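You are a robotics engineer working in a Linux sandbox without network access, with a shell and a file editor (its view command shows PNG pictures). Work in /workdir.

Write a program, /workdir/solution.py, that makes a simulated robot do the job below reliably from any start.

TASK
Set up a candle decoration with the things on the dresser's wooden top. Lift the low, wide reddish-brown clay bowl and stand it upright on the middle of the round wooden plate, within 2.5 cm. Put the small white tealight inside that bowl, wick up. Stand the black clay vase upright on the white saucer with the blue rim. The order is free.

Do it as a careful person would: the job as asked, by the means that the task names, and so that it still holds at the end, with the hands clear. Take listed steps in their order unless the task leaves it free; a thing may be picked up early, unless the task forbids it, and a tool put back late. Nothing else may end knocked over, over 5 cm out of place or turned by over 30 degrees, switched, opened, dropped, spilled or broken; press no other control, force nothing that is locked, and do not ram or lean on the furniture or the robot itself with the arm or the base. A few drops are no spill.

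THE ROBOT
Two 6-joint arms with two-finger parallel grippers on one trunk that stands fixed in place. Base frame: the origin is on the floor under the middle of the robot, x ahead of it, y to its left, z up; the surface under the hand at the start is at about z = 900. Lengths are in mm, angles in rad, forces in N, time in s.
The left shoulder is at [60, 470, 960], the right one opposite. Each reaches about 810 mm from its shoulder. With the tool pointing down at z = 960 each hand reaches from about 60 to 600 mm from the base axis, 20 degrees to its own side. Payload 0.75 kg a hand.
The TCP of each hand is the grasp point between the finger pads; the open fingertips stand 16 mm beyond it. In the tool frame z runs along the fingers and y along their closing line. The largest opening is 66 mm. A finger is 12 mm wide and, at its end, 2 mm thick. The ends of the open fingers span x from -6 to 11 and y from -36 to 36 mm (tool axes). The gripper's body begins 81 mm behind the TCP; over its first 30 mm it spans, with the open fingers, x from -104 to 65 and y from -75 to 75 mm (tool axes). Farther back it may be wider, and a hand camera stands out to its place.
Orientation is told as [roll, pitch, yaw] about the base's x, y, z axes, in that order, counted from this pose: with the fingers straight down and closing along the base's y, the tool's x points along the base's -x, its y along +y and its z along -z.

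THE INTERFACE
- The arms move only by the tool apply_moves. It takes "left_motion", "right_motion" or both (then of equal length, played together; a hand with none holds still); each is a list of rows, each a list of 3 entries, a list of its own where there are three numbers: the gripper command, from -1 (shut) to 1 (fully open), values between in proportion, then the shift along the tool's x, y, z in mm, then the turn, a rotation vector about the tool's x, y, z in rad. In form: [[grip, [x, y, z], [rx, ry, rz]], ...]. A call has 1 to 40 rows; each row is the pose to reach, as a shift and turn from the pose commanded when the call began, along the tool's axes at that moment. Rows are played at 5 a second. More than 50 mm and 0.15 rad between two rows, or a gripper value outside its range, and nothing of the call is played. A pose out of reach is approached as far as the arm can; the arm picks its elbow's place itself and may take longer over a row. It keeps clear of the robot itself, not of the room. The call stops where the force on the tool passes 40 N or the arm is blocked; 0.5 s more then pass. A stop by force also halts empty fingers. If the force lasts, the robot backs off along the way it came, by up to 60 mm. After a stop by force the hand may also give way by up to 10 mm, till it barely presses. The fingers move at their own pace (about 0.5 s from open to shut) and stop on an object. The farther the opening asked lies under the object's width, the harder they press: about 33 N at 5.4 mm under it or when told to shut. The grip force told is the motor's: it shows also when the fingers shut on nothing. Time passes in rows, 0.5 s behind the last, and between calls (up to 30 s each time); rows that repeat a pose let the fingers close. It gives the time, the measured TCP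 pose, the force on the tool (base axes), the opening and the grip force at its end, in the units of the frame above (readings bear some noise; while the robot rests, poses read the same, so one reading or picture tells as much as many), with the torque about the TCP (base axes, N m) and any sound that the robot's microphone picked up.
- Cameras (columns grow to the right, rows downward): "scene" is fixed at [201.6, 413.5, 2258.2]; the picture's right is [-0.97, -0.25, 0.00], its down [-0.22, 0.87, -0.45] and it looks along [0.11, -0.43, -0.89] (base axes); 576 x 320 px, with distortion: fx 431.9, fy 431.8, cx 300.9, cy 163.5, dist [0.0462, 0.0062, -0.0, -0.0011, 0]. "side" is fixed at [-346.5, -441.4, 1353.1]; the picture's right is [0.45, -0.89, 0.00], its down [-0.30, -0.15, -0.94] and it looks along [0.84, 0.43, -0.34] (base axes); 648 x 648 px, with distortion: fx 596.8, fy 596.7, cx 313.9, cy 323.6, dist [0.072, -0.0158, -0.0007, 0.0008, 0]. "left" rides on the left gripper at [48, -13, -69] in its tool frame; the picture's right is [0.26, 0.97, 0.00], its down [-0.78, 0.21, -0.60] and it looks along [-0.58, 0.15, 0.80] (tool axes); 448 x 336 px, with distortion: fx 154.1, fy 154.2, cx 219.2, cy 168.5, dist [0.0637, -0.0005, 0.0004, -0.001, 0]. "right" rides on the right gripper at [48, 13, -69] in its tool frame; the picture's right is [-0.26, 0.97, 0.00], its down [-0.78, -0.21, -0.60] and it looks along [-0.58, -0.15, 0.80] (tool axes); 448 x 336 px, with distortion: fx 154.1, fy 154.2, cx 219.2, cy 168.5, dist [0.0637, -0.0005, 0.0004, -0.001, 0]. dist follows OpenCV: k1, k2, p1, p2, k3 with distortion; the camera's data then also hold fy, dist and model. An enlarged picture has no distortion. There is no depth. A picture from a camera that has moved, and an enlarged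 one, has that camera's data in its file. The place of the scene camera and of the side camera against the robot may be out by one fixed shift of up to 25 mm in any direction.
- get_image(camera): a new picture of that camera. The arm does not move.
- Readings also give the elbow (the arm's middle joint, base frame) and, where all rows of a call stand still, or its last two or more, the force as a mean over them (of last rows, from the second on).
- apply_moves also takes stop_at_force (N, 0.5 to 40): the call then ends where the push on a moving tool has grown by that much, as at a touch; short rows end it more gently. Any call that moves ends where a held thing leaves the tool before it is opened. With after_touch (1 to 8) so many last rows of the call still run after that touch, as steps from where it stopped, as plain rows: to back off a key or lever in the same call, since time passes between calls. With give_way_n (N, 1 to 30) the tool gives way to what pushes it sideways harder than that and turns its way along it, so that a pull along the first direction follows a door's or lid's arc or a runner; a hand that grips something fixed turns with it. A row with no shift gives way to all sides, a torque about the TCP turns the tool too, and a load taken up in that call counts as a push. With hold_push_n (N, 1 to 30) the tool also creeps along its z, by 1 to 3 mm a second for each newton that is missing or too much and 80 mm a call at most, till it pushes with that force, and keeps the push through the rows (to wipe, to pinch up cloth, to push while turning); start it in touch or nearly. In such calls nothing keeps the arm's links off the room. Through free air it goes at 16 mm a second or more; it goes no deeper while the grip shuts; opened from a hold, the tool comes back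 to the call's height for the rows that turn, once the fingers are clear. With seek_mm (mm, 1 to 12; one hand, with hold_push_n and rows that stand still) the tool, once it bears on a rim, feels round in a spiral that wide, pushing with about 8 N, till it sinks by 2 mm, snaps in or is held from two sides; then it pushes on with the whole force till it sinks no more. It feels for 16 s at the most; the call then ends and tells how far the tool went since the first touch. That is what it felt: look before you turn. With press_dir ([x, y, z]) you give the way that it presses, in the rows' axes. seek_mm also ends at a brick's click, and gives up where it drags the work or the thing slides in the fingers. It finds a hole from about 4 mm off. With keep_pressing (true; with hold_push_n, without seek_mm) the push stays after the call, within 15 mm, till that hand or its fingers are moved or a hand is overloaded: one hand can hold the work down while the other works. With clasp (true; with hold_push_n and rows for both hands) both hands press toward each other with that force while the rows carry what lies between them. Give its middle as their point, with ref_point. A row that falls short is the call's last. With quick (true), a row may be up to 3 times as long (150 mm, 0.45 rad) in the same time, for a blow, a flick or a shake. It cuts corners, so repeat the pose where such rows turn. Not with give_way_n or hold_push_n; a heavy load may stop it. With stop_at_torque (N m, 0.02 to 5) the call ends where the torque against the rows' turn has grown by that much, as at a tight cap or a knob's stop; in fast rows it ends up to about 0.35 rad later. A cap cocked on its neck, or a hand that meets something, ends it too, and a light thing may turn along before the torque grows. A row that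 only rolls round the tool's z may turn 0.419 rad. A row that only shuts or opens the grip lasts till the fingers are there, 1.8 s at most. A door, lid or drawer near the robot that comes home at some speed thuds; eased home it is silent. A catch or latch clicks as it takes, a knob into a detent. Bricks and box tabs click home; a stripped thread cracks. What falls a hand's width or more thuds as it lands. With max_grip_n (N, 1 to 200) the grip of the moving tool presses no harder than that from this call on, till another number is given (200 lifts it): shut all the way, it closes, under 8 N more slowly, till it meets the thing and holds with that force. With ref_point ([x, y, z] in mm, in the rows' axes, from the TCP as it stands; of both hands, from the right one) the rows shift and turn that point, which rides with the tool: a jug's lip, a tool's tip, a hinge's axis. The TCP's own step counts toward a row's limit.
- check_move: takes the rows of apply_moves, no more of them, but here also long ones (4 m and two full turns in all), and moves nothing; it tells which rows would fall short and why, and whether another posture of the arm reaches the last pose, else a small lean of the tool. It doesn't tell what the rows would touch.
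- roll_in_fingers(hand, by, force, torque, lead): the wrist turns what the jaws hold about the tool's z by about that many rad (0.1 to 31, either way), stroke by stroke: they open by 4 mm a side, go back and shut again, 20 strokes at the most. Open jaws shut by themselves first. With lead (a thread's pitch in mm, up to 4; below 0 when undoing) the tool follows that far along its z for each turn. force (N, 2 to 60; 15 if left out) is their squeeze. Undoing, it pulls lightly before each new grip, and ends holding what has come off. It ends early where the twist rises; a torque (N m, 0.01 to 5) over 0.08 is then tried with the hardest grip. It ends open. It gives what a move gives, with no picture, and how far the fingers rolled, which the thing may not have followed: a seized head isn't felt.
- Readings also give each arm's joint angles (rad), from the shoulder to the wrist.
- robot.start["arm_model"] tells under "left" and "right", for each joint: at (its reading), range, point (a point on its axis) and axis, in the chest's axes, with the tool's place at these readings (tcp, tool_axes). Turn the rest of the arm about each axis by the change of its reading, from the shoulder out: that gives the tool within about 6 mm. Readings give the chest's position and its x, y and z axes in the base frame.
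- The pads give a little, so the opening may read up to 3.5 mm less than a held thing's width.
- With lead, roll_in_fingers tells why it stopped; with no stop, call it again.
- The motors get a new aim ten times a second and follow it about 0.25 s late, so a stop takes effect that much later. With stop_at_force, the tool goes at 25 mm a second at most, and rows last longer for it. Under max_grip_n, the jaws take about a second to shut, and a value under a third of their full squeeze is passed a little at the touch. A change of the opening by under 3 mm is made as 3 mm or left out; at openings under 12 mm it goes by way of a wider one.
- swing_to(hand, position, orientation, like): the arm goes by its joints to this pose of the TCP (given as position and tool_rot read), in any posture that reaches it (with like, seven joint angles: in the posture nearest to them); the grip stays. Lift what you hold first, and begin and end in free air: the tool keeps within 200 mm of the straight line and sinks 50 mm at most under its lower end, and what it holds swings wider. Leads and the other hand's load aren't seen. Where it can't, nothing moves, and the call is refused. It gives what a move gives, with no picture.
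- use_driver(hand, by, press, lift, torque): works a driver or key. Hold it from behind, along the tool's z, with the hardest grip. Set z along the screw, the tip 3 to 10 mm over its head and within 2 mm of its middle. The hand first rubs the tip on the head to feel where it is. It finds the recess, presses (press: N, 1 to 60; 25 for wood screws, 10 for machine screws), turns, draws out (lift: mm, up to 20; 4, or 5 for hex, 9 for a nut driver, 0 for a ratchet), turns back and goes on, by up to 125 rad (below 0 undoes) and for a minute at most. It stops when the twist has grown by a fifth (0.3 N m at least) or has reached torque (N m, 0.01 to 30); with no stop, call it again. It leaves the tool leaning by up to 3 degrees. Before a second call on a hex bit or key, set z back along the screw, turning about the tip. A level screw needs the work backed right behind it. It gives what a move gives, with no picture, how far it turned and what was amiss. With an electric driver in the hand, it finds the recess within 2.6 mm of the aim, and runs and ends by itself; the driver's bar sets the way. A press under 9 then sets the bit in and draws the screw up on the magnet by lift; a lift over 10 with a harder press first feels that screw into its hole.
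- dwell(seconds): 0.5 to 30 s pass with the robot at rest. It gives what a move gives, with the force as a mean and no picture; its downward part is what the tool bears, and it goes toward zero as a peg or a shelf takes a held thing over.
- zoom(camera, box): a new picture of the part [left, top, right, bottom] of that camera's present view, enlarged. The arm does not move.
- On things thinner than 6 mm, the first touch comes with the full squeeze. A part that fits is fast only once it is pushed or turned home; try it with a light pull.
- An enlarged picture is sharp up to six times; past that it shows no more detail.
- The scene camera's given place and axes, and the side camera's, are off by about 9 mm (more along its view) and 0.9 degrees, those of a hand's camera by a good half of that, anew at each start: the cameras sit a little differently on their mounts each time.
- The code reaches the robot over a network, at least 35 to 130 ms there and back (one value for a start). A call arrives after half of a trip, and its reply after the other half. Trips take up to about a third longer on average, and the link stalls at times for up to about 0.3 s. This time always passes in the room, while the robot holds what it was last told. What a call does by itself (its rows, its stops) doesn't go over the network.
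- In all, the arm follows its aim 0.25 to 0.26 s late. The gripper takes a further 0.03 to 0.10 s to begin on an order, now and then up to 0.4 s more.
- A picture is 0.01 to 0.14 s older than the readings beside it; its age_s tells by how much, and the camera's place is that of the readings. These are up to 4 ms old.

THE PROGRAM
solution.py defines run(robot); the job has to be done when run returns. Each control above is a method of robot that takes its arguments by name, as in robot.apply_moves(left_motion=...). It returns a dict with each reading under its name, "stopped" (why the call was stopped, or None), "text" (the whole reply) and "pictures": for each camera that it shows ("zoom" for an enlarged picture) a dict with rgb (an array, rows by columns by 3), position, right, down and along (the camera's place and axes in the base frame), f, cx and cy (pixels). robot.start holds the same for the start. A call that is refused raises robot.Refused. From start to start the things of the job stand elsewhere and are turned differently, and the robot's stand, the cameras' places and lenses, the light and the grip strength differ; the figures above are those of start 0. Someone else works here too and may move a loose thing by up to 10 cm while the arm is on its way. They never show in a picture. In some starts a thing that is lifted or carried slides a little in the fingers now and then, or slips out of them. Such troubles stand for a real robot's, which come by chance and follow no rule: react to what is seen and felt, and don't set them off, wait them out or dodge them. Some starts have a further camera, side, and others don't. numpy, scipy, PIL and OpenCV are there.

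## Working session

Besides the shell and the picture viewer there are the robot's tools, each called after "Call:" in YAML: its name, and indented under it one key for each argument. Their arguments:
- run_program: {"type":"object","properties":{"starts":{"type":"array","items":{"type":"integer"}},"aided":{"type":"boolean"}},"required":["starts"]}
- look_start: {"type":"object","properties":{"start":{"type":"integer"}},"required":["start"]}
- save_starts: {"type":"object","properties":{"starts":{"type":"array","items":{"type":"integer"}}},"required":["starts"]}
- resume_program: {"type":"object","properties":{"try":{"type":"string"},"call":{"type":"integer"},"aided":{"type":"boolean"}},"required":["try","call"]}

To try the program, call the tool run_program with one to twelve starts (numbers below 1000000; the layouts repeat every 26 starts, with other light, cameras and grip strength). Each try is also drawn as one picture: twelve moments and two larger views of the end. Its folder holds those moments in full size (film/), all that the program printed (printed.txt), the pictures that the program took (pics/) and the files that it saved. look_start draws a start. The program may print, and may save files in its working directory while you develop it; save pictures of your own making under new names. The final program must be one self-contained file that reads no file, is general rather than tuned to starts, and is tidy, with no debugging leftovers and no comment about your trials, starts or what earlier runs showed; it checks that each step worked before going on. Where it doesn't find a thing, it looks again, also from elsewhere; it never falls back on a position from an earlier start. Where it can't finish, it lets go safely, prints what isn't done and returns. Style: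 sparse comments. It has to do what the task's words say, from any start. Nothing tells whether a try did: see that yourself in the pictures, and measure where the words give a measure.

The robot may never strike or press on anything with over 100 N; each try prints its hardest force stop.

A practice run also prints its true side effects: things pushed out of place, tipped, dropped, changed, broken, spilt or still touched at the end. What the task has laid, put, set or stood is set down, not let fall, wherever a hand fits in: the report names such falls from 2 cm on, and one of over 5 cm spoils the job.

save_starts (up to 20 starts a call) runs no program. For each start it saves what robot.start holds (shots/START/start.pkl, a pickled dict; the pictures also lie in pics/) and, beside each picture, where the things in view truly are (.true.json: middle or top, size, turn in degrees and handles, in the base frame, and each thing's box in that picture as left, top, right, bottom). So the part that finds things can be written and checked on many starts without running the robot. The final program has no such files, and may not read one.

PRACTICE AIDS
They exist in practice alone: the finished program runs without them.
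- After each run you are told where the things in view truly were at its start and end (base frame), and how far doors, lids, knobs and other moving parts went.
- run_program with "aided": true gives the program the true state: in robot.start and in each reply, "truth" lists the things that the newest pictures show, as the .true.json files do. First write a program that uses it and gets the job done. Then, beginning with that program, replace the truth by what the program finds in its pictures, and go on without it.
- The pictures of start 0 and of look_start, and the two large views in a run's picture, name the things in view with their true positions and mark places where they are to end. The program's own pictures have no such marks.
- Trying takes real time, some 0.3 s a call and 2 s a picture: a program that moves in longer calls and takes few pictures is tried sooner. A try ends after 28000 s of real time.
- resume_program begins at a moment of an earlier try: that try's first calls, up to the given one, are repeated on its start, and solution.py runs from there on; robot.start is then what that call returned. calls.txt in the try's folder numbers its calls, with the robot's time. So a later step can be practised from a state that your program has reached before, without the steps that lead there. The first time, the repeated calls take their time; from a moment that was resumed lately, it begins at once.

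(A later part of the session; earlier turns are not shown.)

```bash
cd /workdir && cat dev/job.py; cat dev/tail.py; cat dev/build.sh; cat dev/tr.sh
```

```text
GOALS = {"tealight": "bowl", "bowl": "plate", "vase": "saucer"}
FLOORS = {"bowl": 5.0, "plate": 16.0, "saucer": 7.0}
SURE = {"tealight": 0.75, "saucer": 0.45, "plate": 0.35, "bowl": 0.33, "vase": 0.4}
MIDDLE, EXTENT = np.array([495.0, -170.0, TOP]), np.array([225.0, 510.0, 0.0])
NECK, DEPTH = 57.0, 27.0

# How each thing is held: the tips' offset along the heading and their height, the least tilt, how much flatter
# than that the hand comes in, the stops and the opening on the way in, the openings that show a hold, the height
# it is carried at, and how far from the shoulder it may be taken and put down.
Hold = namedtuple("Hold", "ahead height tilt slant stops opening widths lift take put")
HOLDS = {
    "tealight": Hold(0, 10, 0.0, 0.0, (110, 50, 0), 60, (30, 42), 95, 645, 605),
    "bowl": Hold(-44, 53, 0.38, 0.0, (105, 45, 0), 36, (1.5, 16), 44, 745, 745),
    "vase": Hold(7, 143, 0.87, 0.38, (145, 95, 50, 0), 66, (36, 60), 40, 700, 700),
}
Load = namedtuple("Load", "name foot axes home")


class Job:
    def __init__(self, robot):
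        self.robot = robot
        self.arms = [Arm(robot, "left"), Arm(robot, "right")]
        self.places, self.done = {}, set()
        self.scene, self.scene_shift = None, np.zeros(3)

    def other(self, arm):
        return self.arms[arm is self.arms[0]]

    def nearest(self, p):
        return min(self.arms, key=lambda arm: arm.distance(p))

    def floor(self, name, p):
        """The height at which a thing stands at p."""
        bases = [base for base in FLOORS if base != name and base in self.places and name in HOLDS]
        return TOP + sum(FLOORS[base] for base in bases if apart(p, self.places[base]) < SHAPES[base].radius - 10)

    def note(self, name, p):
        self.places[name] = np.r_[p[:2], self.floor(name, p)]

    def from_above(self, points):
        box = View(self.robot.start["pictures"]["scene"]).box(points)
        view = View(self.robot.zoom(camera="scene", box=box)["pictures"]["zoom"])
        view.eye += self.scene_shift
        return view

    def survey(self, wanted):
        """Finds the things whose place is unknown: from above, and failing that with the hands' cameras."""
        def scan(view, span, **slack):
            for name in SHAPES.keys() - self.places.keys():
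                seen = view.find(SHAPES[name], MIDDLE, EXTENT + span * UP, **slack)
                if seen.score > SURE[name] and abs(seen.place[2] - TOP) < 50:
                    self.note(name, seen.place)
            if "bowl" in self.places and "tealight" not in self.places:
                self.peek(view, view.fit(SHAPES["bowl"], self.places["bowl"], **slack))
            return wanted <= self.places.keys()

        for arm in self.arms:
            arm.park()
            if arm.mount_score < 0.9:
                arm.look()
        self.scene = self.from_above(MIDDLE + EXTENT * cuboid(0, 0.9, 0))
        if scan(self.scene, 0, rise=6, lean=0.005):
            return
        for y in (300, 0, -300):
            if scan(self.from_above(cuboid(MIDDLE + [0, y, 0], 190, 0)), 0, rise=6, lean=0.005):
                return
        for side, y in ((0, 150), (1, -100), (1, -450), (0, -100)):
            arm = self.arms[side]
            self.watch_from(arm, np.array([500.0, y, TOP]))
            if scan(arm.look(), 24, lean=0.05):
                return
            arm.park()
        raise Setback("can't find the " + " and the ".join(wanted - self.places.keys()))

    def spot(self, view, name, near, span, axes=UPRIGHT):
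        """Looks for a thing around a place, and forgets where it was if it isn't there."""
        seen = view.find(SHAPES[name], near, (span, span, 36), axes, lean=0.04 if name == "tealight" else 0.1)
        if seen.score < SURE[name] or abs(seen.place[2] - near[2]) > 60:
            self.places.pop(name, None)
            raise Setback(f"the {name} is not where it was")
        return seen

    def sight(self, arm, view, name):
        """Finds a standing thing in a hand's picture, and levels that arm by it."""
        seen = self.spot(view, name, self.places[name], 140)
        place = arm.level(seen, self.floor(name, seen.place))
        arm.place_camera(view)
        shift = (place - self.places[name]) * [1, 1, 0]
        if not self.scene_shift.any() and norm(shift) < 55:
            self.scene_shift = shift
            self.scene.eye += shift
            self.places = {thing: p + shift for thing, p in self.places.items()}
        self.places[name] = place
        return place

    def peek(self, view, bowl):
        """Whether the tealight is seen standing in the bowl."""
        seen = view.find(SHADED_TEALIGHT, bowl.place + FLOORS["bowl"] * UP, (20, 20, 0), rise=3, lean=0.05)
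        inside = seen.score > 0.4 and apart(seen.place, bowl.place) < 25
        if inside:
            self.done.add("tealight")
            self.note("tealight", bowl.place)
        return inside

    def room(self, points, ignore):
        """The least distance from points to the other things."""
        least = 200.0
        for name, place in self.places.items():
            if name not in ignore:
                shape, (x, y, z) = SHAPES[name], (points - place).T
                beside = np.hypot(x, y) - np.interp(z, *shape.profile.T[::-1])
                least = min(least, np.maximum(beside, z - shape.height).min())
        return least

    def free_spot(self, name, cost):
        """A bare place on the top to put a thing for a while."""
        radius = SHAPES[name].radius
        around = np.mgrid[-3:4, -3:4, 0:1].reshape(3, -1).T * (radius + 20) / 3

        def merit(p):
            r, g, b = self.scene.sample(p + around[None])[0].T
            bare = np.mean((abs(r - b) < 0.35) & (abs(g) < 0.7))
            return 2 * min(self.room(p[None] + 10 * UP, [name]) - radius, 60) + 80 * bare - cost(p)

        return max((np.array([x, y, TOP]) for x in np.arange(345 + radius, 500, 10) for y in range(-200, 201, 10)), key=merit)

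    def grasp_pose(self, arm, name, place, roll):
        hold = HOLDS[name]
        p = place + hold.ahead * arm.heading(place) + hold.height * UP
        return p, arm.least_tilt(p, hold.tilt, roll)

    def choose_roll(self, arm, name, target):
        """The roll that keeps the hand clear of the other things, and its wide camera box toward the middle."""
        places, ignore = [self.places[name]], [name]
        if name == "bowl":
            places, ignore = places + [target], ignore + ["tealight", "plate"]
            rolls = {-arm.outward * np.pi / 2: 0, arm.outward * np.pi / 2: 15}
        elif name == "tealight":
            most = min(np.pi / 2, 0.06 / (self.grasp_pose(arm, name, places[0], 0)[1] + 0.01))
            rolls = {roll: 4 * abs(roll) + 3 * abs(roll - arm.roll) for roll in np.linspace(-most, most, 13)}
        else:
            return 0.0

        def merit(roll):
            poses = [self.grasp_pose(arm, name, place, roll) for place in places]
            return min(25, *(self.room(arm.body(*pose, roll, HOLDS[name].opening), ignore) for pose in poses)) - rolls[roll]

        return max(rolls, key=merit)

    def take(self, arm, name, target):
        """Comes up to a thing by sight, grips it and lifts it."""
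        hold, stop = HOLDS[name], 0
        self.other(arm).park()
        roll = self.choose_roll(arm, name, target)
        p, tilt = self.grasp_pose(arm, name, self.places[name], roll)
        along = arm.frame(p, tilt + hold.slant, roll)[:, 2]
        arm.come_to(p - hold.stops[0] * along, tilt, roll)
        for _ in range(11):
            place = self.sight(arm, arm.look(), name)
            self.check_reach(arm, name, hold.take)
            if stop == 0:
                roll = self.choose_roll(arm, name, target)
                if abs(arm.gap - hold.opening) > 3:
                    arm.fingers(hold.opening)
            p, tilt = self.grasp_pose(arm, name, place, roll)
            if hold.stops[stop] == 0 and norm(p - arm.tips) < 3.5:
                break
            back, along = arm.tips - (hold.stops[0] - hold.stops[stop]) * along, arm.frame(p, tilt + hold.slant, roll)[:, 2]
            if norm(p - hold.stops[stop] * along - arm.tips) < 9 + hold.stops[stop] / 6 and abs(roll - arm.roll) < 0.4:
                stop = min(stop + 1, len(hold.stops) - 1)
            elif stop:
                arm.go(back, pace=14)
                stop = 0
            arm.reach(p - hold.stops[stop] * along, tilt, roll, within=2 + hold.stops[stop] / 15)
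        else:
            raise Setback(f"can't get the fingers round the {name}")
        arm.fingers(0, rows=6)
        # The bowl's lip settles flat between the fingers, however the hand is tilted.
        R = arm.frame(p, hold.tilt, roll) if name == "bowl" else arm.rot
        arm.load = Load(name, (place - p) @ R, R.T, place)
        self.done.discard(name)
        self.check_hold(arm)
        arm.go(arm.tips + 38 * UP, pace=10)

    def check_reach(self, arm, name, limit):
        place = self.places[name]
        if arm.distance(place) > limit + (55 if arm is self.nearest(place) else 20):
            raise Setback(f"the {name} is too far for the {arm.side} arm")

    def holds(self, arm):
        least, most = HOLDS[arm.load.name].widths
        return least < arm.gap < most

    def check_hold(self, arm):
        if not self.holds(arm):
            raise Setback(f"the {arm.load.name} is not in the fingers")

    def over(self, arm, place, lift):
        """Where the tips must be for the held thing to hang lift above a place."""
        p = arm.aim
        for _ in range(3):
            R = arm.attitude(p, arm.tilt, arm.roll)
            low_edge = SHAPES[arm.load.name].profile[0, 0] * norm((R @ arm.load.axes)[:2, 2])
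            p = place + (lift + low_edge) * UP - R @ arm.load.foot
        return p

    def carry(self, arm, target):
        """Carries the held thing to above a place, round what stands in between."""
        name = arm.load.name
        start, end = (np.r_[p[:2], TOP + HOLDS[name].lift] for p in (arm.held().place, target))
        if start[2] > arm.held().place[2] + 10:
            arm.go(self.over(arm, start, 0), pace=18)
        self.check_hold(arm)

        def room(via):
            path = np.r_[np.linspace(start, via, 12), np.linspace(via, end, 12)]
            return min(self.room(path, [name, "tealight", "plate", "saucer"]) - SHAPES[name].radius, 20)

        middle = (start + end) / 2
        via = max((middle - pull * arm.heading(middle) for pull in (0, 40, 80, 120)), key=room)
        if apart(via, middle):
            arm.go(self.over(arm, via, 0), pace=18)
        arm.go(self.over(arm, end, 0), roll=0 if name == "tealight" else None, pace=20)
        self.check_hold(arm)

    def set_down(self, arm, drop, doubt):
        """Lowers the hand by drop, give or take doubt, till the held thing bears. Then lets go."""
        rest = arm.tips[2] - drop
        arm.go(np.r_[arm.aim[:2], min(rest + doubt, arm.aim[2] - 2)], pace=10, free=False)
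        lag = min(arm.tips[2] - arm.aim[2], 1.5)
        while arm.aim[2] > rest - doubt and arm.tips[2] - arm.aim[2] < lag + 2.5:
            arm.go(arm.aim - 3 * UP, free=False)
        self.check_hold(arm)
        opening, arm.load = HOLDS[arm.load.name].opening, None
        arm.fingers(opening, rows=6)
        arm.back_off(80)

    def put_down(self, arm, place):
        name = arm.load.name
        self.carry(arm, place)
        self.note(name, place)
        self.set_down(arm, arm.tips[2] - self.over(arm, place, 0)[2], 12)
        self.sight(arm, arm.look(), name)

    def put_in_bowl(self, arm):
        self.take(arm, "tealight", self.places["bowl"])
        arm.tilt = 0.0
        self.carry(arm, self.places["bowl"])
        above = 48
        for _ in range(8):
            view, held = arm.look(), arm.held()
            held = view.fit(SHAPES["tealight"], held.place, held.axes)
            view.hide_thing(SHAPES["tealight"], held)
            hangs = np.clip(arm.tips[2] - held.place[2], 5, 16)
            neck = self.sight(arm, view, "bowl") + NECK * UP
            self.check_reach(arm, "bowl", HOLDS["tealight"].put - 10)
            along = arm.attitude(neck, 0, 0)[:, 2]
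            aside = norm(np.cross(neck - arm.tips, along))
            if above < 0 and aside < 4:
                break
            if aside > 15:
                arm.back_off(max(48 - above, 1))
            above = 48 if aside > 15 else 26 if above > 26 or aside > 3 else -2
            arm.reach(neck - above * along, pace=12)
            self.check_hold(arm)
        else:
            raise Setback("can't get the tealight over the bowl")
        arm.go(neck + min(DEPTH, NECK - FLOORS["bowl"] - hangs) * along, pace=7, free=False)
        arm.load = None
        arm.fingers(arm.gap + 5.5, rows=3)
        arm.go(neck - 30 * along, pace=8)
        arm.fingers(arm.WIDE)
        self.check_tealight(arm)

    def check_tealight(self, arm):
        view = arm.look()
        if not self.peek(view, Sighting(self.sight(arm, view, "bowl"))):
            self.done.discard("tealight")
            self.places.pop("tealight", None)
            raise Setback("the tealight is not in the bowl")

    def watch_from(self, arm, p):
        """Brings a free hand to where its camera sees a place, short of the cabinet overhead."""
        distance = np.clip(arm.distance(p) - 270, 180, min(540, (390 - arm.shoulder[0]) / arm.heading(p)[0]))
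        tilt = np.clip(np.arctan2(arm.distance(p) - distance + 85, 200) - 0.25, 0.5, 0.9)
        arm.come_to(arm.toward(p, distance, TOP + 200), tilt, 0)

    def watch(self, watcher, name, expected):
        """Sees a thing and its goal in one picture. Gives the thing, and the way from its foot to the goal's middle."""
        goal = GOALS[name]
        view = watcher.look(np.r_[cuboid(self.places[goal], 140, 0), cuboid(expected.place, 70, SHAPES[name].height + 30)])
        middle = self.sight(watcher, view, goal) + FLOORS[goal] * UP
        seen = self.spot(view, name, expected.place, 60, expected.axes)
        return seen, middle - seen.place

    def stand(self, arm, name):
        """Stands the bowl or the vase on its goal, with the free hand's camera watching."""
        goal, watcher = GOALS[name], self.other(arm)
        self.take(arm, name, self.places[goal])
        self.carry(arm, self.places[goal])
        self.watch_from(watcher, self.places[goal])
        for attempt in range(6):
            seen, way = self.watch(watcher, name, arm.held())
            drop = -way[2] - SHAPES[name].profile[0, 0] * seen.lean
            if apart(way, 0) < 4 + attempt and drop < 24:
                break
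            self.check_reach(arm, goal, HOLDS[name].put + 10)
            arm.reach(self.over(arm, arm.held().place + way, 16 if apart(way, 0) < 25 else 28), pace=12, within=3)
            self.check_hold(arm)
        else:
            raise Setback(f"can't get the {name} over the {goal}")
        self.note(name, self.places[goal])
        self.set_down(arm, drop, 6)
        seen, way = self.watch(watcher, name, Sighting(self.places[name]))
        self.note(name, seen.place)
        if apart(way, 0) > 18 or seen.lean > 0.15:
            raise Setback(f"the {name} doesn't stand on the middle of the {goal}")
        self.done.add(name)
        if name == "bowl" and "tealight" in self.done:
            arm.go(arm.tips + 40 * UP)
            self.check_tealight(arm)

    def bring(self, name):
        """One step toward getting a thing to its goal: all the way, or to where it is easier to go on from."""
        hold, place, goal = HOLDS[name], self.places[name], self.places[GOALS[name]]
        excess = {arm: max(arm.distance(place) - hold.take, arm.distance(goal) - hold.put) for arm in self.arms}
        arm, giver, taker = min(excess, key=excess.get), self.nearest(place), self.nearest(goal)
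        if name == "tealight" and taker.distance(goal) > hold.put + 25:
            spot = self.free_spot("bowl", lambda p: 0.5 * max(taker.distance(p) - 540, 0) + 0.05 * apart(p, goal))
            self.take(taker, "bowl", spot)
            self.put_down(taker, spot)
        elif excess[arm] > 0 and giver is not taker:
            spot = self.free_spot(name, lambda p: max(0, *(a.distance(p) - hold.take + 50 for a in self.arms))
                                  + 0.03 * apart(p, place))
            self.take(giver, name, spot)
            self.put_down(giver, spot)
        elif name == "tealight":
            self.put_in_bowl(arm)
        else:
            self.stand(arm, name)

    def recover(self):
        """Puts back what is still held, and takes the hands away from the things."""
        for arm in sorted(self.arms, key=lambda arm: arm.load is not None):
            if arm.load and self.holds(arm):
                try:
                    self.put_down(arm, arm.load.home)
                except Setback as setback:
                    print(setback)
            if arm.load:
                self.places.pop(arm.load.name, None)
                arm.load = None
            if arm.aim[2] < TOP + 190:
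                arm.fingers(min(arm.gap + 5.5, arm.WIDE) if arm.gap > 20 else 30, rows=4)
                arm.back_off(60)
            arm.park()

    def work(self):
        tries = Counter()
        while True:
            name = next((name for name in GOALS if name not in self.done and tries[name] < 6), None)
            if name is None:
                break
            tries[name] += 1
            try:
                wanted = {name, GOALS[name]} if self.places else set(SHAPES)
                if not wanted <= self.places.keys():
                    self.survey(wanted)
                if name not in self.done:
                    self.bring(name)
            except Setback as setback:
                print(setback)
                self.recover()
        for arm in self.arms:
            arm.park()


def run(robot):
    job = Job(robot)
    job.work()
    for name, goal in GOALS.items():
        if name not in job.done:
            print(f"Not done: the {name} is not {'in' if goal == 'bowl' else 'on'} the {goal}.")


import pickle, traceback
np.set_printoptions(precision=1, suppress=True, linewidth=200)
LOG, TRUTH, NOW = [], {}, [0.0]
LONG = {'clay bowl': 'bowl', 'black clay vase': 'vase', 'wooden plate': 'plate', 'tealight': 'tealight', 'saucer': 'saucer'}
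OUT = open('trace.txt', 'w')
def trace(*a):
    print('%6.1f' % NOW[0], *a, file=OUT, flush=True)
def upd(r):
    NOW[0] = r.get('time', NOW[0])
    for t in r.get('truth', []):
        if t['name'] in LONG and 'centre' in t:
            n = LONG[t['name']]; s = (t['centre'], t['tilt'], t['foot_top_z'])
            if TRUTH.get(n) != s: trace('      true', n, *s)
            TRUTH[n] = s
class Proxy:
    def __init__(self, robot):
        self.r, self.start, self.Refused = robot, robot.start, robot.Refused; upd(robot.start)
    def __getattr__(self, k):
        def f(**kw):
            r = getattr(self.r, k)(**kw); upd(r)
            if r.get('stopped') or 'short' in r['text']: trace('TEXT', r['text'])
            if r.get('pictures'):
                LOG.append(dict(tag='%.0f %s' % (NOW[0], kw['camera']), cam=kw['camera'], pic=list(r['pictures'].values())[0], truth=dict(TRUTH), seen=[], reply={a: b for a, b in r.items() if a not in ('pictures', 'truth', 'text')}))
                trace('pic', len(LOG) - 1, k, kw)
            self.last = r
            return r
        return f
def patch(cls, name, after):
    old = getattr(cls, name)
    def new(self, *a, **k):
        r = old(self, *a, **k); after(self, r, *a, **k); return r
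    setattr(cls, name, new)
def _seen(view, r, shape, *a, **k):
    n = ([m for m in SHAPES if SHAPES[m] is shape] + ['tealight'])[0]; t = TRUTH.get(n)
    LOG[-1]['seen'].append((n, r.place.copy(), r.axes.copy(), r.score, (view.project(r.debug[0]), *r.debug[1:]), view.eye.copy(), view.axes.copy())); LOG[-1]['cam_pose'] = view.eye.copy(), view.axes.copy()
    trace('   seen', n, r.place, 'lean', np.degrees(rotvec(r.axes))[:2], 'shown %.2f fit %.2f score %.2f' % (r.shown, r.fitting, r.score), 'err', r.place - np.r_[t[0][:2], t[2][0]] if t else '')
_fit, _find = View.fit, View.find
def _find2(self, *a, **k):
    View.fit = _fit
    try: return _find(self, *a, **k)
    finally: View.fit = _fit2
View.find = _find2
patch(View, 'find', _seen); patch(View, 'fit', _seen); _fit2 = View.fit
patch(Arm, 'go', lambda a, r, *x, **k: trace('go', a.side[0], a.aim, 'tilt %.0f roll %.0f' % (np.degrees(a.least_tilt(a.aim, a.tilt, a.roll)), np.degrees(a.roll)), 'miss', a.aim - a.tips, 'F', np.round(a.robot.last[a.side + '_contact_force']), 'gap', a.gap, 'learnt', np.round(1e3 * a.learnt[[0, 2], :3]).astype(int).tolist()))
patch(Arm, 'fingers', lambda a, r, g, **k: trace('fingers', a.side[0], round(g, 1), '->', a.gap, a.robot.last[a.side + '_finger_force'], 'miss', a.aim - a.tips))
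patch(Arm, 'calibrate', lambda a, r, v: trace('mount', a.side, a.mount[0], round(a.mount_score, 2)))
def before(cls, name):
    old = getattr(cls, name)
    def new(self, *a, **k):
        trace('##', name, *[getattr(x, 'side', x) for x in a if not isinstance(x, (Sighting, View))]); return old(self, *a, **k)
    setattr(cls, name, new)
for _n in ('survey', 'take', 'put_down', 'put_in_bowl', 'stand', 'set_down', 'recover'): before(Job, _n)
patch(Arm, 'level', lambda a, r, s, h: trace('      level', a.side[0], r, 'skew', np.degrees(rotvec(a.skew)), 'raised %.1f' % a.raised))
_look = Arm.look
def _look2(self, *a):
    v = _look(self, *a); LOG[-1].update(hidden=np.packbits(np.isnan(v.logs[..., 0])), tips=self.tips.copy(), rot=self.rot.copy(), gap=self.gap, pose0=(v.eye.copy(), v.axes.copy()), load=self.load and self.load.name); return v
Arm.look = _look2
class Abort(BaseException): pass
MAX_SETBACKS, MAX_TIME, COUNT = 3, 420, [0]
_recover = Job.recover
def _recover2(self):
    COUNT[0] += 1
    if COUNT[0] >= MAX_SETBACKS or NOW[0] > MAX_TIME: raise Abort
    _recover(self)
Job.recover = _recover2
_init = Setback.__init__
Setback.__init__ = lambda self, *a: (trace('SETBACK', *a), _init(self, *a))[1]
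_run = run
def run(robot):
    try: (EXPERIMENT if 'EXPERIMENT' in globals() else _run)(Proxy(robot))
    except Abort: print('aborted')
    except Exception: trace(traceback.format_exc()); print(traceback.format_exc()[-600:])
    finally: pickle.dump(LOG, open('log.pkl', 'wb')); print('end', NOW[0])
#!/bin/bash
cd /workdir/dev
cat head.py vision.py motion.py job.py > /workdir/solution.py
for f in "$@"; do cat $f >> /workdir/solution.py; done
python -m py_compile /workdir/solution.py && wc -l /workdir/solution.py
#!/bin/bash
# tr.sh RUN t0 t1 [regex]
awk -v a=$2 -v b=$3 '$1+0>=a && $1+0<=b' /workdir/runs/$1/trace.txt | grep -E "${4:-.}" | sed -E 's/ learnt.*//; s/ +/ /g; s/\[ /[/g; s/get_image //; s/.camera.: //; s/ shown / sh /; s/ score / sc /' | cut -c1-170
```

```bash
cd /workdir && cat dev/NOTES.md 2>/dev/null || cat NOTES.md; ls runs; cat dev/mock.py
```

```text
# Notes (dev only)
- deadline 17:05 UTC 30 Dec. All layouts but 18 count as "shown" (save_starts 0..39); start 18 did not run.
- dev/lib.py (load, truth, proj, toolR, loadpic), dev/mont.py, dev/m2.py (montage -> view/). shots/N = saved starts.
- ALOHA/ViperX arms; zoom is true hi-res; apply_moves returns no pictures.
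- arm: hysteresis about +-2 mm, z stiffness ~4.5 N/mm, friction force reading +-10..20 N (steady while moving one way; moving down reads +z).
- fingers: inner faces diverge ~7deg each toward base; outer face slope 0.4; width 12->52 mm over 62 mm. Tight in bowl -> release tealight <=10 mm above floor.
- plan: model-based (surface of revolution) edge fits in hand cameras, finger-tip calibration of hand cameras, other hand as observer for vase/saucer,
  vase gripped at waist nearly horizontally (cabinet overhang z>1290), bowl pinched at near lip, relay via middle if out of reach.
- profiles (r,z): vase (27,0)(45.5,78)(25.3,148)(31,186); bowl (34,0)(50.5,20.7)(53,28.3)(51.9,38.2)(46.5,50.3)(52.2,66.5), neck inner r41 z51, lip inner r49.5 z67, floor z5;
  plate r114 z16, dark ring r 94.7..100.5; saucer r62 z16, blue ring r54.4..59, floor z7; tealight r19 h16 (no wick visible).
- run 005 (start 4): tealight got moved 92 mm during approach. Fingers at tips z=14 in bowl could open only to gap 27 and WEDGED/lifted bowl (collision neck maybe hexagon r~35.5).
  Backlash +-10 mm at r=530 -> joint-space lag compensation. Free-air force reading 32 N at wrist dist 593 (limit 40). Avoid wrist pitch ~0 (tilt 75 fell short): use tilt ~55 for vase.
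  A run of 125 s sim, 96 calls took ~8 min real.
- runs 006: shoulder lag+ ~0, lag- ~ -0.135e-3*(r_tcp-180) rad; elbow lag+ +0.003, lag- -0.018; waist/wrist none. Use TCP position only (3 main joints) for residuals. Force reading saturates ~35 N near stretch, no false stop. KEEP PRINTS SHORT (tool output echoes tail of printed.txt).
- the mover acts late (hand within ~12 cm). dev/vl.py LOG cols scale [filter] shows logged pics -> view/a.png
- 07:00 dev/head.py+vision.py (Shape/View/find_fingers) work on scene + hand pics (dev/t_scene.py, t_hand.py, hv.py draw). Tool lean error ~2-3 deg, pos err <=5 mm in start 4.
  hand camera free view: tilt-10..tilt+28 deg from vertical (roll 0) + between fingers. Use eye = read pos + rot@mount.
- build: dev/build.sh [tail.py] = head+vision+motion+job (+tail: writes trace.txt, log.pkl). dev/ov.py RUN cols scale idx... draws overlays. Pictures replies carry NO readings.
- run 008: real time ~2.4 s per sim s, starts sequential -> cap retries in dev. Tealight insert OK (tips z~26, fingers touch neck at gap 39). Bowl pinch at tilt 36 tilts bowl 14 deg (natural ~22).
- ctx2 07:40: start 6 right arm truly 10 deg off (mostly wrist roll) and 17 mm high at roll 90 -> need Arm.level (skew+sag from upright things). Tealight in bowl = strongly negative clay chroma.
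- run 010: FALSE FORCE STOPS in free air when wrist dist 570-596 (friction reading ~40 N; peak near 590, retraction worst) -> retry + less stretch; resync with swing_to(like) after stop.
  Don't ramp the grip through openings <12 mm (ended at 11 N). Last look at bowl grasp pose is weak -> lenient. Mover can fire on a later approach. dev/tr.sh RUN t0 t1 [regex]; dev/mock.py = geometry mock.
003_start1
004_start9
005_start4
006_start17
006_start24
007_start4
007_start6
008_start4
008_start6
009_start2
009_start6
010_start2
010_start6
import sys
from lib import load, truth
exec(''.join(open('/workdir/dev/%s.py'%n).read() for n in ('head','vision','motion','job')))
np.set_printoptions(precision=0,suppress=True,linewidth=220)
N={'tealight':'tealight','saucer':'saucer','plate':'wooden plate','bowl':'clay bowl','vase':'black clay vase'}
WID={'tealight':36,'bowl':4,'vase':50}
_l=Arm.lead; Arm.lead=lambda s,p,w:0*_l(s,p,w)
Arm.calibrate=lambda s,v:setattr(s,'mount_score',1.)
class Mock:
    class Refused(Exception): pass
    def __init__(s,k,mover=None):
        s.start=load(k); T=truth(k); s.P={n:np.r_[T[v]['centre'][:2],TOP].astype(float) for n,v in N.items()}; s.P0={n:p.copy() for n,p in s.P.items()}
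        s.clutter=[(t['name'][:6],np.array(t['centre'],float)) for t in T['_all'] if t['name'] not in N.values() and 900<t['centre'][2]<1050 and 'coin' not in t['name'] and 'knob' not in t['name']]
        s.cab=[t['centre'][0]-97 for t in T['_all'] if t['name']=='radio'] or [t['centre'][0]+18 for t in T['_all'] if 'drawer' in t['name']] or [465]; s.cab=min(515,max(465,s.cab[0]))
        s.pose={h:(np.array(s.start[h+'_position'],float),Rotation.from_euler('xyz',s.start[h+'_tool_rot']).as_matrix()@Arm.DOWN) for h in ('left','right')}
        s.gap={'left':66.,'right':66.}; s.held={}; s.t=0; s.worst={}; s.steps=[]; s.mover=mover; s.meas=dict(s.pose); s.pts={}; s.pics=0
    def low(s,k,v):
        if v<s.worst.get(k,(1e9,))[0]: s.worst[k]=(v,s.steps[-1] if s.steps else '')
    def floor(s,n,p): return TOP+sum(FLOORS[b] for b in FLOORS if b!=n and apart(p,s.P[b])<SHAPES[b].radius-10)
    def reply(s):
        r=dict(stopped=None,text='',time=s.t)
        for h,(p,R) in s.meas.items(): r.update({h+'_position':p.tolist(),h+'_tool_rot':Rotation.from_matrix(R@Arm.DOWN).as_euler('xyz').tolist(),h+'_finger_gap':s.gap[h]})
        return r
    def step(s,h,p,R,g):
        arm=s.job.arms[h=='right']; tips=p+R@Arm.TIPS; want=33*(g+1)
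        if s.mover and apart(tips,s.P[s.mover[0]])<s.mover[2] and tips[2]<s.P[s.mover[0]][2]+HOLDS.get(s.mover[0],HOLDS['bowl']).height+120: s.P[s.mover[0]]=s.P[s.mover[0]]+np.r_[s.mover[1],0]; s.mover=None
        if h in s.held and want>WID[s.held[h][0]]+2:
            n=s.held.pop(h)[0]; f=s.floor(n,s.P[n]); s.low('-drop',f-s.P[n][2]); s.P[n][2]=f; s.A.pop(n)
        if h not in s.held:
            for n,ho in HOLDS.items():
                if want<WID[n]<=s.gap[h] and norm(s.P[n]+ho.ahead*arm.heading(s.P[n])+ho.height*UP-tips)<7:
                    Rn=arm.frame(tips,ho.tilt,arm.roll) if n=='bowl' else R
                    s.held[h]=(n,(s.P[n]-tips)@Rn,Rn.T,'tealight' in s.job.done and n=='bowl')
        s.gap[h]=max(want,WID[s.held[h][0]]) if h in s.held else want
        if h in s.held:
            n,f,A,inb=s.held[h]; q=tips+R@f; s.A[n]=R@A; lean=norm(s.A[n][:2,2]); s.low('-lean'+n[0],-np.degrees(np.arcsin(lean)))
            up=max(0,s.floor(n,q)+SHAPES[n].profile[0,0]*lean-q[2]); s.low('-press',-up); p=p+up*UP; tips=tips+up*UP; s.P[n]=q+up*UP
            if inb: s.P['tealight']=s.P[n]+5*UP
        s.meas[h]=(p,R)
        fingers=np.r_[finger(1,s.gap[h]),finger(-1,s.gap[h])]
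        blocks=[np.mgrid[-33:28:30,-80:81:20,-127:-96:30],np.mgrid[-108:63:13,-25:26:25,-127:-96:30],np.mgrid[42:63:20,-25:26:25,-96:-75:20],np.mgrid[-38:33:35,-30:31:30,-200:-135:20],np.mgrid[-110:-60:25,-21:22:21,-145:-100:20]]
        X=tips+np.concatenate([fingers.reshape(-1,3)]+[b.reshape(3,-1).T for b in blocks])@R.T
        sk,ra=arm.skew,arm.raised; arm.skew,arm.raised=UPRIGHT,0; q=arm.joints(tips,R); s.low('-wrist',-norm(arm.wrist(tips,R))); arm.skew,arm.raised=sk,ra
        s.low('pitch',np.degrees(q[4])); s.low('-q6',-abs(np.degrees(q[5]))); s.low('-elbow',-np.degrees(q[2]))
        fore=turn(q[0]*UP)@[np.sin(q[1]+q[2]),0,np.cos(q[1]+q[2])]; F=tips-R@arm.hand-np.outer(range(0,300,25),fore)
        X=np.r_[X,F-35*UP,F+35*UP]; s.pts[h]=X
        for n,c in s.P.items():
            if n in s.busy: continue
            x,y,z=(X-c).T; sh=SHAPES[n]; s.low(n[0],np.maximum(np.hypot(x,y)-np.interp(z,*sh.profile.T[::-1]),z-sh.height).min())
            if h in s.held and n in('vase','bowl') and s.held[h][0]!='tealight': s.low('load',apart(c,s.P[s.held[h][0]])-sh.radius-SHAPES[s.held[h][0]].radius)
        for n,c in s.clutter:
            half={'radio':(65,130,96)}.get(n,(50,50,c[2]-TOP)); s.low('clut',(abs(X-c)-half).max(1).min())
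        s.low('cab',np.maximum(s.cab+40*((X[:,1]>-300)&(X[:,1]<170))-X[:,0],1295-X[:,2]).min())
        if len(s.pts)==2: s.low('arms',np.linalg.norm(s.pts['left'][::3,None]-s.pts['right'][::3],axis=2).min())
    def apply_moves(s,**kw):
        (k,rows),=kw.items(); h=k[:-7]; p0,R0=s.pose[h]; assert len(rows)<=40
        for g,d,w in rows:
            p,R=p0+R0@d,R0@turn(w); assert norm(p-s.pose[h][0])<50 and norm(rotvec(R.T@s.pose[h][1]))<.15
            s.pose[h]=p,R; s.step(h,p,R,g); s.t+=.2
        s.t+=.65; return s.reply()
    def swing_to(s,hand,position,orientation): s.pose[hand]=s.meas[hand]=(np.array(position),Arm.DOWN); s.t+=.8; return s.reply()
    def get_image(s,camera): s.pics+=1; return dict(pictures={camera:s.start['pictures'][camera]})
    def zoom(s,camera,box):
        s.pics+=1; p=dict(s.start['pictures'][camera]); k=p['rgb'].shape[1]/(box[2]-box[0]); p.update(f=p['f']*k,fy=p['f']*k,cx=(p['cx']-box[0])*k,cy=(p['cy']-box[1])*k); return dict(pictures=dict(zoom=p))
def find(v,shape,near,span=(40,40,40),axes=None,**k):
    n=([m for m in SHAPES if SHAPES[m] is shape]+['tealight'])[0]; p=M.P[n].copy(); A=M.A.get(n,UPRIGHT)
    if np.ndim(span)==2: span=(40,40,40)
    if (abs(p-near)[:2]>np.array(span[:2])+5).any(): return Sighting(near,UPRIGHT,1,0)
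    X=shape.edges((v.eye-p)@A)[0]@A.T+p; sh=np.isfinite(v.sample(X[None])[0,:,0]).mean()
    if v.eye[2]<2000: M.low('shown'+n[0],100*sh)
    return Sighting(p+(v.eye[2]>2000)*(np.array([14,-22,0])+M.job.scene_shift),A,sh,1.)
View.find=View.fit=find
def wrap(name):
    old=getattr(Job,name)
    def new(j,arm,*a):
        n=a[0] if a and isinstance(a[0],str) else 'tealight' if name=='put_in_bowl' else arm.load.name
        M.steps.append('%s-%s%s'%(name[:5],arm.side[0],n[0])); M.busy={n}|({GOALS[n]} if name in('stand','put_in_bowl') or M.steps[-2:-1] and M.steps[-2][:5] in('stand','put_i') else set())|({'tealight'} if n=='bowl' else set()); return old(j,arm,*a)
    setattr(Job,name,new)
for n in('take','stand','put_in_bowl','put_down'): wrap(n)
def trial(k,mover=None):
    global M
    M=Mock(k,mover); M.A={}; M.busy=set(); M.job=Job(M); M.job.work()
    err=[round(apart(M.P[a],M.P[b])) for a,b in GOALS.items()]
    lim={'t':20,'s':20,'p':20,'b':20,'v':25,'load':20,'clut':25,'cab':45,'arms':90,'pitch':15,'-wrist':-597,'-drop':-19,'-press':-7,'-leanb':-15,'-leant':-20,'-leanv':-3,'-q6':-150,'-elbow':-150}
    print(k,len(M.job.done),err,'%ds %dp'%(M.t,M.pics),' '.join(x for x in M.steps if x[:4]!='take'),'|',' '.join('%s=%d(%s)'%(a,*b) for a,b in M.worst.items() if b[0]<lim.get(a,60)))
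if __name__=='__main__':
    for k in [int(a) for a in sys.argv[1:]] or [k for k in range(26) if k!=18]: trial(k)
```

```bash
cd /workdir && ls runs/010*; for d in runs/010*/; do echo $d; done; dev/tr.sh $(ls runs | grep 010 | head -1) 0 400 'go|fingers|TEXT|SETBACK|##' | head -120
```

```text
runs/010_start2:
calls.txt
film
film.png
log.pkl
pics
printed.txt
solution.py
trace.txt

runs/010_start6:
calls.txt
film
film.png
log.pkl
pics
printed.txt
solution.py
trace.txt
runs/010_start2/
runs/010_start6/
 0.0 ## survey {'saucer', 'vase', 'bowl', 'plate', 'tealight'}
 1.2 go l [204.4 635.9 1125. ] tilt -2 roll 49 miss [-1.3 -1.3 0.2] F [7. 10. 7.] gap 66.0
 4.7 go l [190. 469.9 1125. ] tilt 0 roll 0 miss [0.2 0.1 -0.1] F [8. 2. 6.] gap 66.0
 8.6 go r [165.9 -277.3 1125. ] tilt -1 roll 61 miss [-0.1 0.5 -1.8] F [6. 7. 7.] gap 66.0
 12.6 go r [190. -470.1 1125. ] tilt 0 roll 0 miss [2.7 1.3 0.9] F [-0. 2. 6.] gap 66.0
 13.5 ## put_in_bowl left
 13.5 ## take left tealight [557.2 197.6 900. ]
 17.8 go l [229.5 329.6 1125. ] tilt 0 roll -45 miss [0.3 -0.7 -1.3] F [-7. 7. -10.] gap 66.0
 21.2 go l [448.4 148.3 1020. ] tilt 0 roll -45 miss [-1.8 0.6 3.4] F [-21. 19. -12.] gap 66.0
 22.8 fingers l 60 -> 59.8 0.0 miss [-1.6 0.7 1.9]
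 24.4 go l [453.5 162. 960. ] tilt 0 roll -45 miss [2.8 0.1 1.2] F [22. -18. 4.] gap 59.8
 26.1 go l [453.3 163.8 910. ] tilt 0 roll -45 miss [0.5 0.1 -0.1] F [6. -4. 6.] gap 59.8
 28.5 fingers l 0 -> 35.7 30.8 miss [0.5 0.2 0.7]
 30.3 go l [452.8 163.6 948.6] tilt 0 roll -45 miss [-0.8 -1.3 2.6] F [3. -4. -7.] gap 35.7
 31.9 go l [453.6 165. 1005.2] tilt 0 roll -45 miss [1.3 -0.1 1.5] F [-20. 16. -9.] gap 35.7
 35.6 go l [561. 212.1 1007.9] tilt 7 roll 0 miss [-0.1 0.4 7.3] F [6. -3. 4.] gap 35.7
 37.3 go l [558.3 215.5 983. ] tilt 3 roll 0 miss [0.1 -0.1 -0.4] F [-30. 16. -12.] gap 35.7
 39.2 go l [558.6 215.9 955. ] tilt 0 roll 0 miss [-1.1 -0.3 -3.5] F [-30. 16. -10.] gap 35.7
 40.0 go l [558.6 215.9 955. ] tilt 0 roll 0 miss [0.2 -1. 1.1] F [-31. 16. -9.] gap 35.7
 41.6 TEXT time: 41.6
 41.6 SETBACK the left arm was stopped: stopped in row 3 (left hand): the force on the tool passed its limit at 40 N (the readings are from after the stop); the commanded
 41.6 ## recover
 41.6 ## put_down left [453.7 166.7 900. ]
 43.1 go l [556.7 216.6 1006.7] tilt 5 roll 0 miss [0.2 0.4 -13.8] F [33. -17. 12.] gap 35.7
 45.5 go l [453.7 166.9 1005.3] tilt 0 roll 0 miss [-0.9 -1.3 0. ] F [23. -17. 7.] gap 35.7
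 45.5 ## set_down left 94.99641496410982 12
 48.6 go l [453.7 166.9 922.3] tilt 0 roll 0 miss [-0.7 0.8 -8.9] F [3. -2. 6.] gap 35.7
 50.8 fingers l 60 -> 59.8 0.0 miss [-1.5 1. -9.6]
 53.2 go l [453. 166.8 1011.9] tilt 0 roll 0 miss [-0.4 -0.4 -7.1] F [-18. 15. -10.] gap 59.8
 55.2 fingers l 65.3 -> 62.9 0.1 miss [-0.9 0.4 -9.3]
 57.2 go l [452.3 168.3 1078.5] tilt 0 roll 0 miss [1.7 0.3 -2.7] F [-22. 19. -17.] gap 62.9
 60.5 go l [234.4 335.8 1125. ] tilt 0 roll 0 miss [-2.3 1.7 2.5] F [11. -7. 8.] gap 62.9
 62.7 go l [190. 469.9 1125. ] tilt 0 roll 0 miss [0.4 -0.8 0.1] F [9. -2. 9.] gap 62.9
 64.8 fingers l 66.0 -> 66.0 0.0 miss [1.3 -0.1 1.4]
 64.8 ## put_in_bowl left
 64.8 ## take left tealight [558.6 216.6 900. ]
 67.8 go l [233.6 334.8 1125. ] tilt 0 roll -45 miss [0.8 0.3 1.6] F [-7. 7. -9.] gap 66.0
 71.3 go l [453. 164.1 1020. ] tilt 0 roll -45 miss [-2.4 -0.2 5.9] F [-22. 18. -11.] gap 66.0
 72.8 fingers l 60 -> 59.8 0.0 miss [-2.5 0. 5.6]
 74.5 go l [456. 161.8 960. ] tilt 0 roll -45 miss [1.3 0.5 4.7] F [9. -8. 6.] gap 59.8
 74.5 SETBACK the tealight is not where it was
 74.5 ## recover
 76.4 fingers l 65.3 -> 63.9 0.0 miss [2.3 0.3 4.6]
 78.2 go l [454.4 161.1 1015.4] tilt 0 roll -45 miss [-0.5 0.3 -3.1] F [-21. 18. -11.] gap 63.9
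 81.7 go l [233.2 334.3 1125. ] tilt 0 roll -45 miss [-2.4 2.2 0.4] F [8. -7. 7.] gap 63.9
 84.7 go l [190. 469.9 1125. ] tilt 0 roll 0 miss [1.9 0.8 0.3] F [8. -2. 9.] gap 63.9
 86.8 fingers l 66.0 -> 63.9 0.0 miss [2. -0. 0.7]
 86.8 ## survey {'tealight', 'bowl'}
 86.8 ## put_in_bowl left
 86.8 ## take left tealight [558.6 216.6 900. ]
 89.2 go l [247.2 354.3 1125. ] tilt 0 roll -15 miss [3.1 -3.2 -1.3] F [-8. 8. -10.] gap 63.9
 92.2 go l [449.3 229.5 1020. ] tilt 0 roll -15 miss [0. 0.7 3.1] F [-18. 12. -10.] gap 63.9
 93.7 fingers l 60 -> 59.8 0.1 miss [0.6 0.4 2. ]
 95.4 go l [448.3 231.6 960. ] tilt 0 roll -15 miss [0.2 0.1 0.2] F [2. -1. 7.] gap 59.8
 97.1 go l [447.9 232.1 910. ] tilt 0 roll -15 miss [-0. 0.6 1.4] F [3. -1. 6.] gap 59.8
 98.3 go l [448.2 234.9 910. ] tilt 0 roll -15 miss [-1.5 -1.4 1.7] F [18. -11. -1.] gap 59.8
 99.1 go l [448.2 234.9 910. ] tilt 0 roll -15 miss [-1. -1.4 0.6] F [16. -10. -2.] gap 59.8
 101.6 fingers l 0 -> 35.4 30.6 miss [-0.9 -1.6 0.8]
 103.5 go l [449.1 236.5 946.7] tilt 0 roll -15 miss [-0.5 0.6 -1.3] F [0. 1. -9.] gap 35.4
 105.1 go l [449.6 236. 1005.2] tilt 0 roll -15 miss [-0.3 0.3 -0.5] F [-0. 0. -10.] gap 35.4
 107.3 go l [557.6 217.2 1007.1] tilt 6 roll 0 miss [2.3 0.4 -0.5] F [-22. 10. -8.] gap 35.4
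 109.0 go l [557.2 216.5 983. ] tilt 2 roll 0 miss [-0.7 2.4 2.3] F [-30. 15. -11.] gap 35.4
 109.9 go l [557.2 216.5 983. ] tilt 2 roll 0 miss [1.1 -1.2 0.4] F [3. -1. -6.] gap 35.4
 111.2 go l [558.7 216. 983. ] tilt 3 roll 0 miss [-0.1 -0.7 -0. ] F [-26. 13. -9.] gap 35.4
 113.1 go l [558.8 215.9 955. ] tilt 1 roll 0 miss [-0.3 0.5 1.6] F [-30. 16. -10.] gap 35.4
 115.4 go l [558.5 216.4 930. ] tilt 0 roll 0 miss [-1.3 -0.3 -3.3] F [34. -18. 5.] gap 35.4
 117.2 fingers l 40.9 -> 41.1 0.0 miss [-1.5 -0.6 -3. ]
 119.9 go l [558.5 216.4 987. ] tilt 3 roll 0 miss [1.5 0.1 -0.5] F [-3. 2. -10.] gap 41.1
 121.1 fingers l 66.0 -> 66.0 0.1 miss [0.7 0.5 -2.1]
 121.1 ## stand left bowl
 121.1 ## take left bowl [620.3 -11.2 900. ]
 125.6 go l [256.1 370.2 1125. ] tilt 0 roll 0 miss [-3.2 3.5 -0.6] F [11. -6. 8.] gap 66.0
 129.8 go l [256.1 370.2 1125. ] tilt 22 roll -90 miss [2.1 -1.2 -2. ] F [8. -4. 10.] gap 66.0
 132.9 go l [484.7 254.1 1050.5] tilt 22 roll -90 miss [-0.4 -1.9 -0. ] F [-15. 9. -8.] gap 66.0
 134.6 fingers l 36 -> 36.0 0.1 miss [-0.7 -1.8 -0.2]
 136.2 go l [507.9 245.6 994.8] tilt 22 roll -90 miss [1.2 0.3 -2.8] F [2. -2. 7.] gap 36.0
 138.0 go l [520. 236.5 953. ] tilt 22 roll -90 miss [-1.5 -2.5 0.3] F [-1. 2. 4.] gap 36.0
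 138.8 go l [520. 236.5 953. ] tilt 22 roll -90 miss [-0.1 -0. 0.4] F [-1. 2. -4.] gap 36.0
 146.3 fingers l 0 -> 8.8 11.1 miss [-0.2 0.1 -0.3]
 148.2 go l [520.2 236.4 992.6] tilt 22 roll -90 miss [0.8 0.6 4.6] F [0. -1. -12.] gap 8.5
 152.0 go l [579.7 23.6 994. ] tilt 34 roll -90 miss [2.5 -1.6 11.3] F [-11. 11. -2.] gap 8.5
 155.0 go r [230.2 -330.7 1125. ] tilt 48 roll 0 miss [1.4 0.4 -0.7] F [4. 0. 9.] gap 66.0
 157.7 go r [390. -199.8 1100. ] tilt 48 roll 0 miss [3.2 -4.6 -0. ] F [-9. -6. -5.] gap 66.0
 159.3 go l [584.7 32.9 986.9] tilt 33 roll -90 miss [1.4 1. 10.3] F [-7. 6. -2.] gap 8.5
 160.5 TEXT time: 160.5
 160.5 SETBACK the left arm was stopped: stopped in row 2 (left hand): the force on the tool passed its limit at 40 N (the readings are from after the stop); the commande
```

```bash
cd /workdir && awk '$1>=133 && $1<=161' runs/010_start2/trace.txt | grep -E "go l|level l|TEXT" | sed -E 's/ +/ /g' | cut -c1-420; echo; cat runs/010_start2/calls.txt | tail -8 | cut -c1-300; echo;  dev/tr.sh 010_start6 0 400 'go|fingers|TEXT|SETBACK|##' | tail -42
```

```text
 136.2 go l [507.9 245.6 994.8] tilt 22 roll -90 miss [ 1.2 0.3 -2.8] F [ 2. -2. 7.] gap 36.0 learnt [[3, -4, 6], [0, -2, -7]]
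 136.2 level l [559.2 216.6 900. ] skew [-1.2 1.4 0.4] raised -0.6
 138.0 go l [520. 236.5 953. ] tilt 22 roll -90 miss [-1.5 -2.5 0.3] F [-1. 2. 4.] gap 36.0 learnt [[-1, -4, 6], [0, -3, -6]]
 138.8 go l [520. 236.5 953. ] tilt 22 roll -90 miss [-0.1 -0. 0.4] F [-1. 2. -4.] gap 36.0 learnt [[-1, -4, 6], [0, -3, -6]]
 138.8 level l [559. 216.8 900. ] skew [-2.1 0.9 0.6] raised 0.7
 148.2 go l [520.2 236.4 992.6] tilt 22 roll -90 miss [0.8 0.6 4.6] F [ 0. -1. -12.] gap 8.5 learnt [[-1, -9, 3], [1, -3, -6]]
 152.0 go l [579.7 23.6 994. ] tilt 34 roll -90 miss [ 2.5 -1.6 11.3] F [-11. 11. -2.] gap 8.5 learnt [[-1, -9, 3], [1, -3, -28]]
 159.3 go l [584.7 32.9 986.9] tilt 33 roll -90 miss [ 1.4 1. 10.3] F [-7. 6. -2.] gap 8.5 learnt [[-1, -9, -3], [3, -12, -28]]
 160.5 TEXT time: 160.5

92 146.3 s apply_moves
93 148.2 s apply_moves
94 152.0 s apply_moves
95 155.0 s apply_moves
96 157.7 s apply_moves
97 157.8 s zoom
98 159.3 s apply_moves
99 160.5 s apply_moves

 71.6 fingers r 41.0 -> 39.5 0.2 miss [2.1 -2.1 -0.3]
 73.6 go r [409.9 28.9 1007. ] tilt 27 roll 90 miss [-1.2 -0.8 -6.6] F [17. 28. 6.] gap 39.5
 77.8 go r [186.1 -289.9 1125. ] tilt 27 roll 90 miss [0.6 -1.1 4. ] F [6. 7. 7.] gap 39.5
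 82.7 go r [189.7 -470. 1125. ] tilt 0 roll 0 miss [-0.2 -1.1 -3.6] F [-6. 2. -12.] gap 39.5
 84.9 fingers r 66.0 -> 66.0 0.0 miss [0.6 0. -0.9]
 84.9 ## survey {'bowl', 'plate'}
 84.9 ## stand right bowl
 84.9 ## take right bowl [509.8 -164.7 900. ]
 90.2 go r [187.4 -290.9 1125. ] tilt 22 roll 90 miss [0.4 1.3 -0.4] F [1. -4. 4.] gap 66.0
 94.2 go r [398.7 5.4 1050.5] tilt 22 roll 90 miss [-1. -0.5 7.6] F [-14. -22. -13.] gap 66.0
 96.0 fingers r 36 -> 35.5 0.1 miss [-0.9 -0.4 7.7]
 97.9 go r [419.3 31.8 993.9] tilt 25 roll 90 miss [0.1 0.8 2. ] F [-15. -25. -8.] gap 35.5
 99.5 go r [428.3 48.9 953. ] tilt 26 roll 90 miss [0.1 1.1 0.2] F [-15. -25. -4.] gap 35.5
 100.8 go r [426.7 47. 953. ] tilt 27 roll 90 miss [-0.1 -2.7 0.7] F [-1. -1. 2.] gap 35.5
 101.6 go r [426.7 47. 953. ] tilt 27 roll 90 miss [0.8 -0.4 -6. ] F [9. 16. -1.] gap 35.5
 102.6 go r [426.7 47. 953. ] tilt 27 roll 90 miss [0.7 1.1 -1.7] F [3. 6. 7.] gap 35.5
 104.0 go r [427.6 47.5 953. ] tilt 22 roll 90 miss [3.9 -0.3 3.7] F [-9. -14. -2.] gap 35.5
 104.8 go r [427.6 47.5 953. ] tilt 22 roll 90 miss [-0.4 0. 3.2] F [1. 3. 4.] gap 35.5
 105.7 go r [427.6 47.5 953. ] tilt 22 roll 90 miss [0.4 -0. -2.1] F [6. 10. -4.] gap 35.5
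 105.7 SETBACK the bowl is not where it was
 105.7 ## recover
 107.7 fingers r 41.0 -> 41.5 0.0 miss [0.5 0.9 -3.2]
 109.7 go r [413.5 27.5 1011.4] tilt 22 roll 90 miss [-2. -0.6 -2.5] F [0. -2. -9.] gap 41.5
 114.0 go r [187.2 -290.7 1125. ] tilt 22 roll 90 miss [-0.3 -2.7 2.4] F [6. 6. 7.] gap 41.5
 118.8 go r [189.7 -470. 1125. ] tilt 0 roll 0 miss [0.8 0.3 -1.2] F [-5. 3. -10.] gap 41.5
 120.9 fingers r 66.0 -> 65.8 0.0 miss [0.9 -0.2 -0.6]
 120.9 ## survey {'bowl', 'plate'}
 120.9 ## stand right bowl
 120.9 ## take right bowl [509.8 -164.7 900. ]
 126.2 go r [187.4 -290.9 1125. ] tilt 22 roll 90 miss [0.5 2.6 -1.3] F [0. -4. 5.] gap 65.8
 130.3 go r [398.6 5.4 1050.5] tilt 22 roll 90 miss [-0.4 -0.9 9.5] F [-12. -18. -9.] gap 65.8
 132.1 fingers r 36 -> 35.8 0.2 miss [0.6 -0.9 9.8]
 133.9 go r [418.7 32.4 993.6] tilt 25 roll 90 miss [1.5 -0.6 0.8] F [-8. -14. -1.] gap 35.8
 135.6 go r [427.8 48.6 953. ] tilt 25 roll 90 miss [2.2 1.4 2.5] F [-15. -25. -6.] gap 35.8
 136.4 go r [427.8 48.6 953. ] tilt 25 roll 90 miss [0.7 -1.6 1.2] F [-12. -18. -3.] gap 35.8
 137.3 go r [427.8 48.6 953. ] tilt 25 roll 90 miss [1.2 -0.5 -6.7] F [6. 11. -4.] gap 35.8
 138.6 go r [426.2 48.7 953. ] tilt 27 roll 90 miss [1.1 -1.4 -2.3] F [2. 4. 6.] gap 35.8
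 139.4 go r [426.2 48.7 953. ] tilt 27 roll 90 miss [0.4 -1.2 4.9] F [-9. -17. -3.] gap 35.8
 140.2 go r [426.2 48.7 953. ] tilt 27 roll 90 miss [0.8 -0.6 -0.6] F [3. 8. -5.] gap 35.8
 141.7 go r [427.3 48.4 953. ] tilt 22 roll 90 miss [-1.4 -0. -4.7] F [-15. -24. -4.] gap 35.8
 142.5 go r [427.3 48.4 953. ] tilt 22 roll 90 miss [-0.4 0.5 1. ] F [-4. -8. 0.] gap 35.8
 142.5 SETBACK the bowl is not where it was
```

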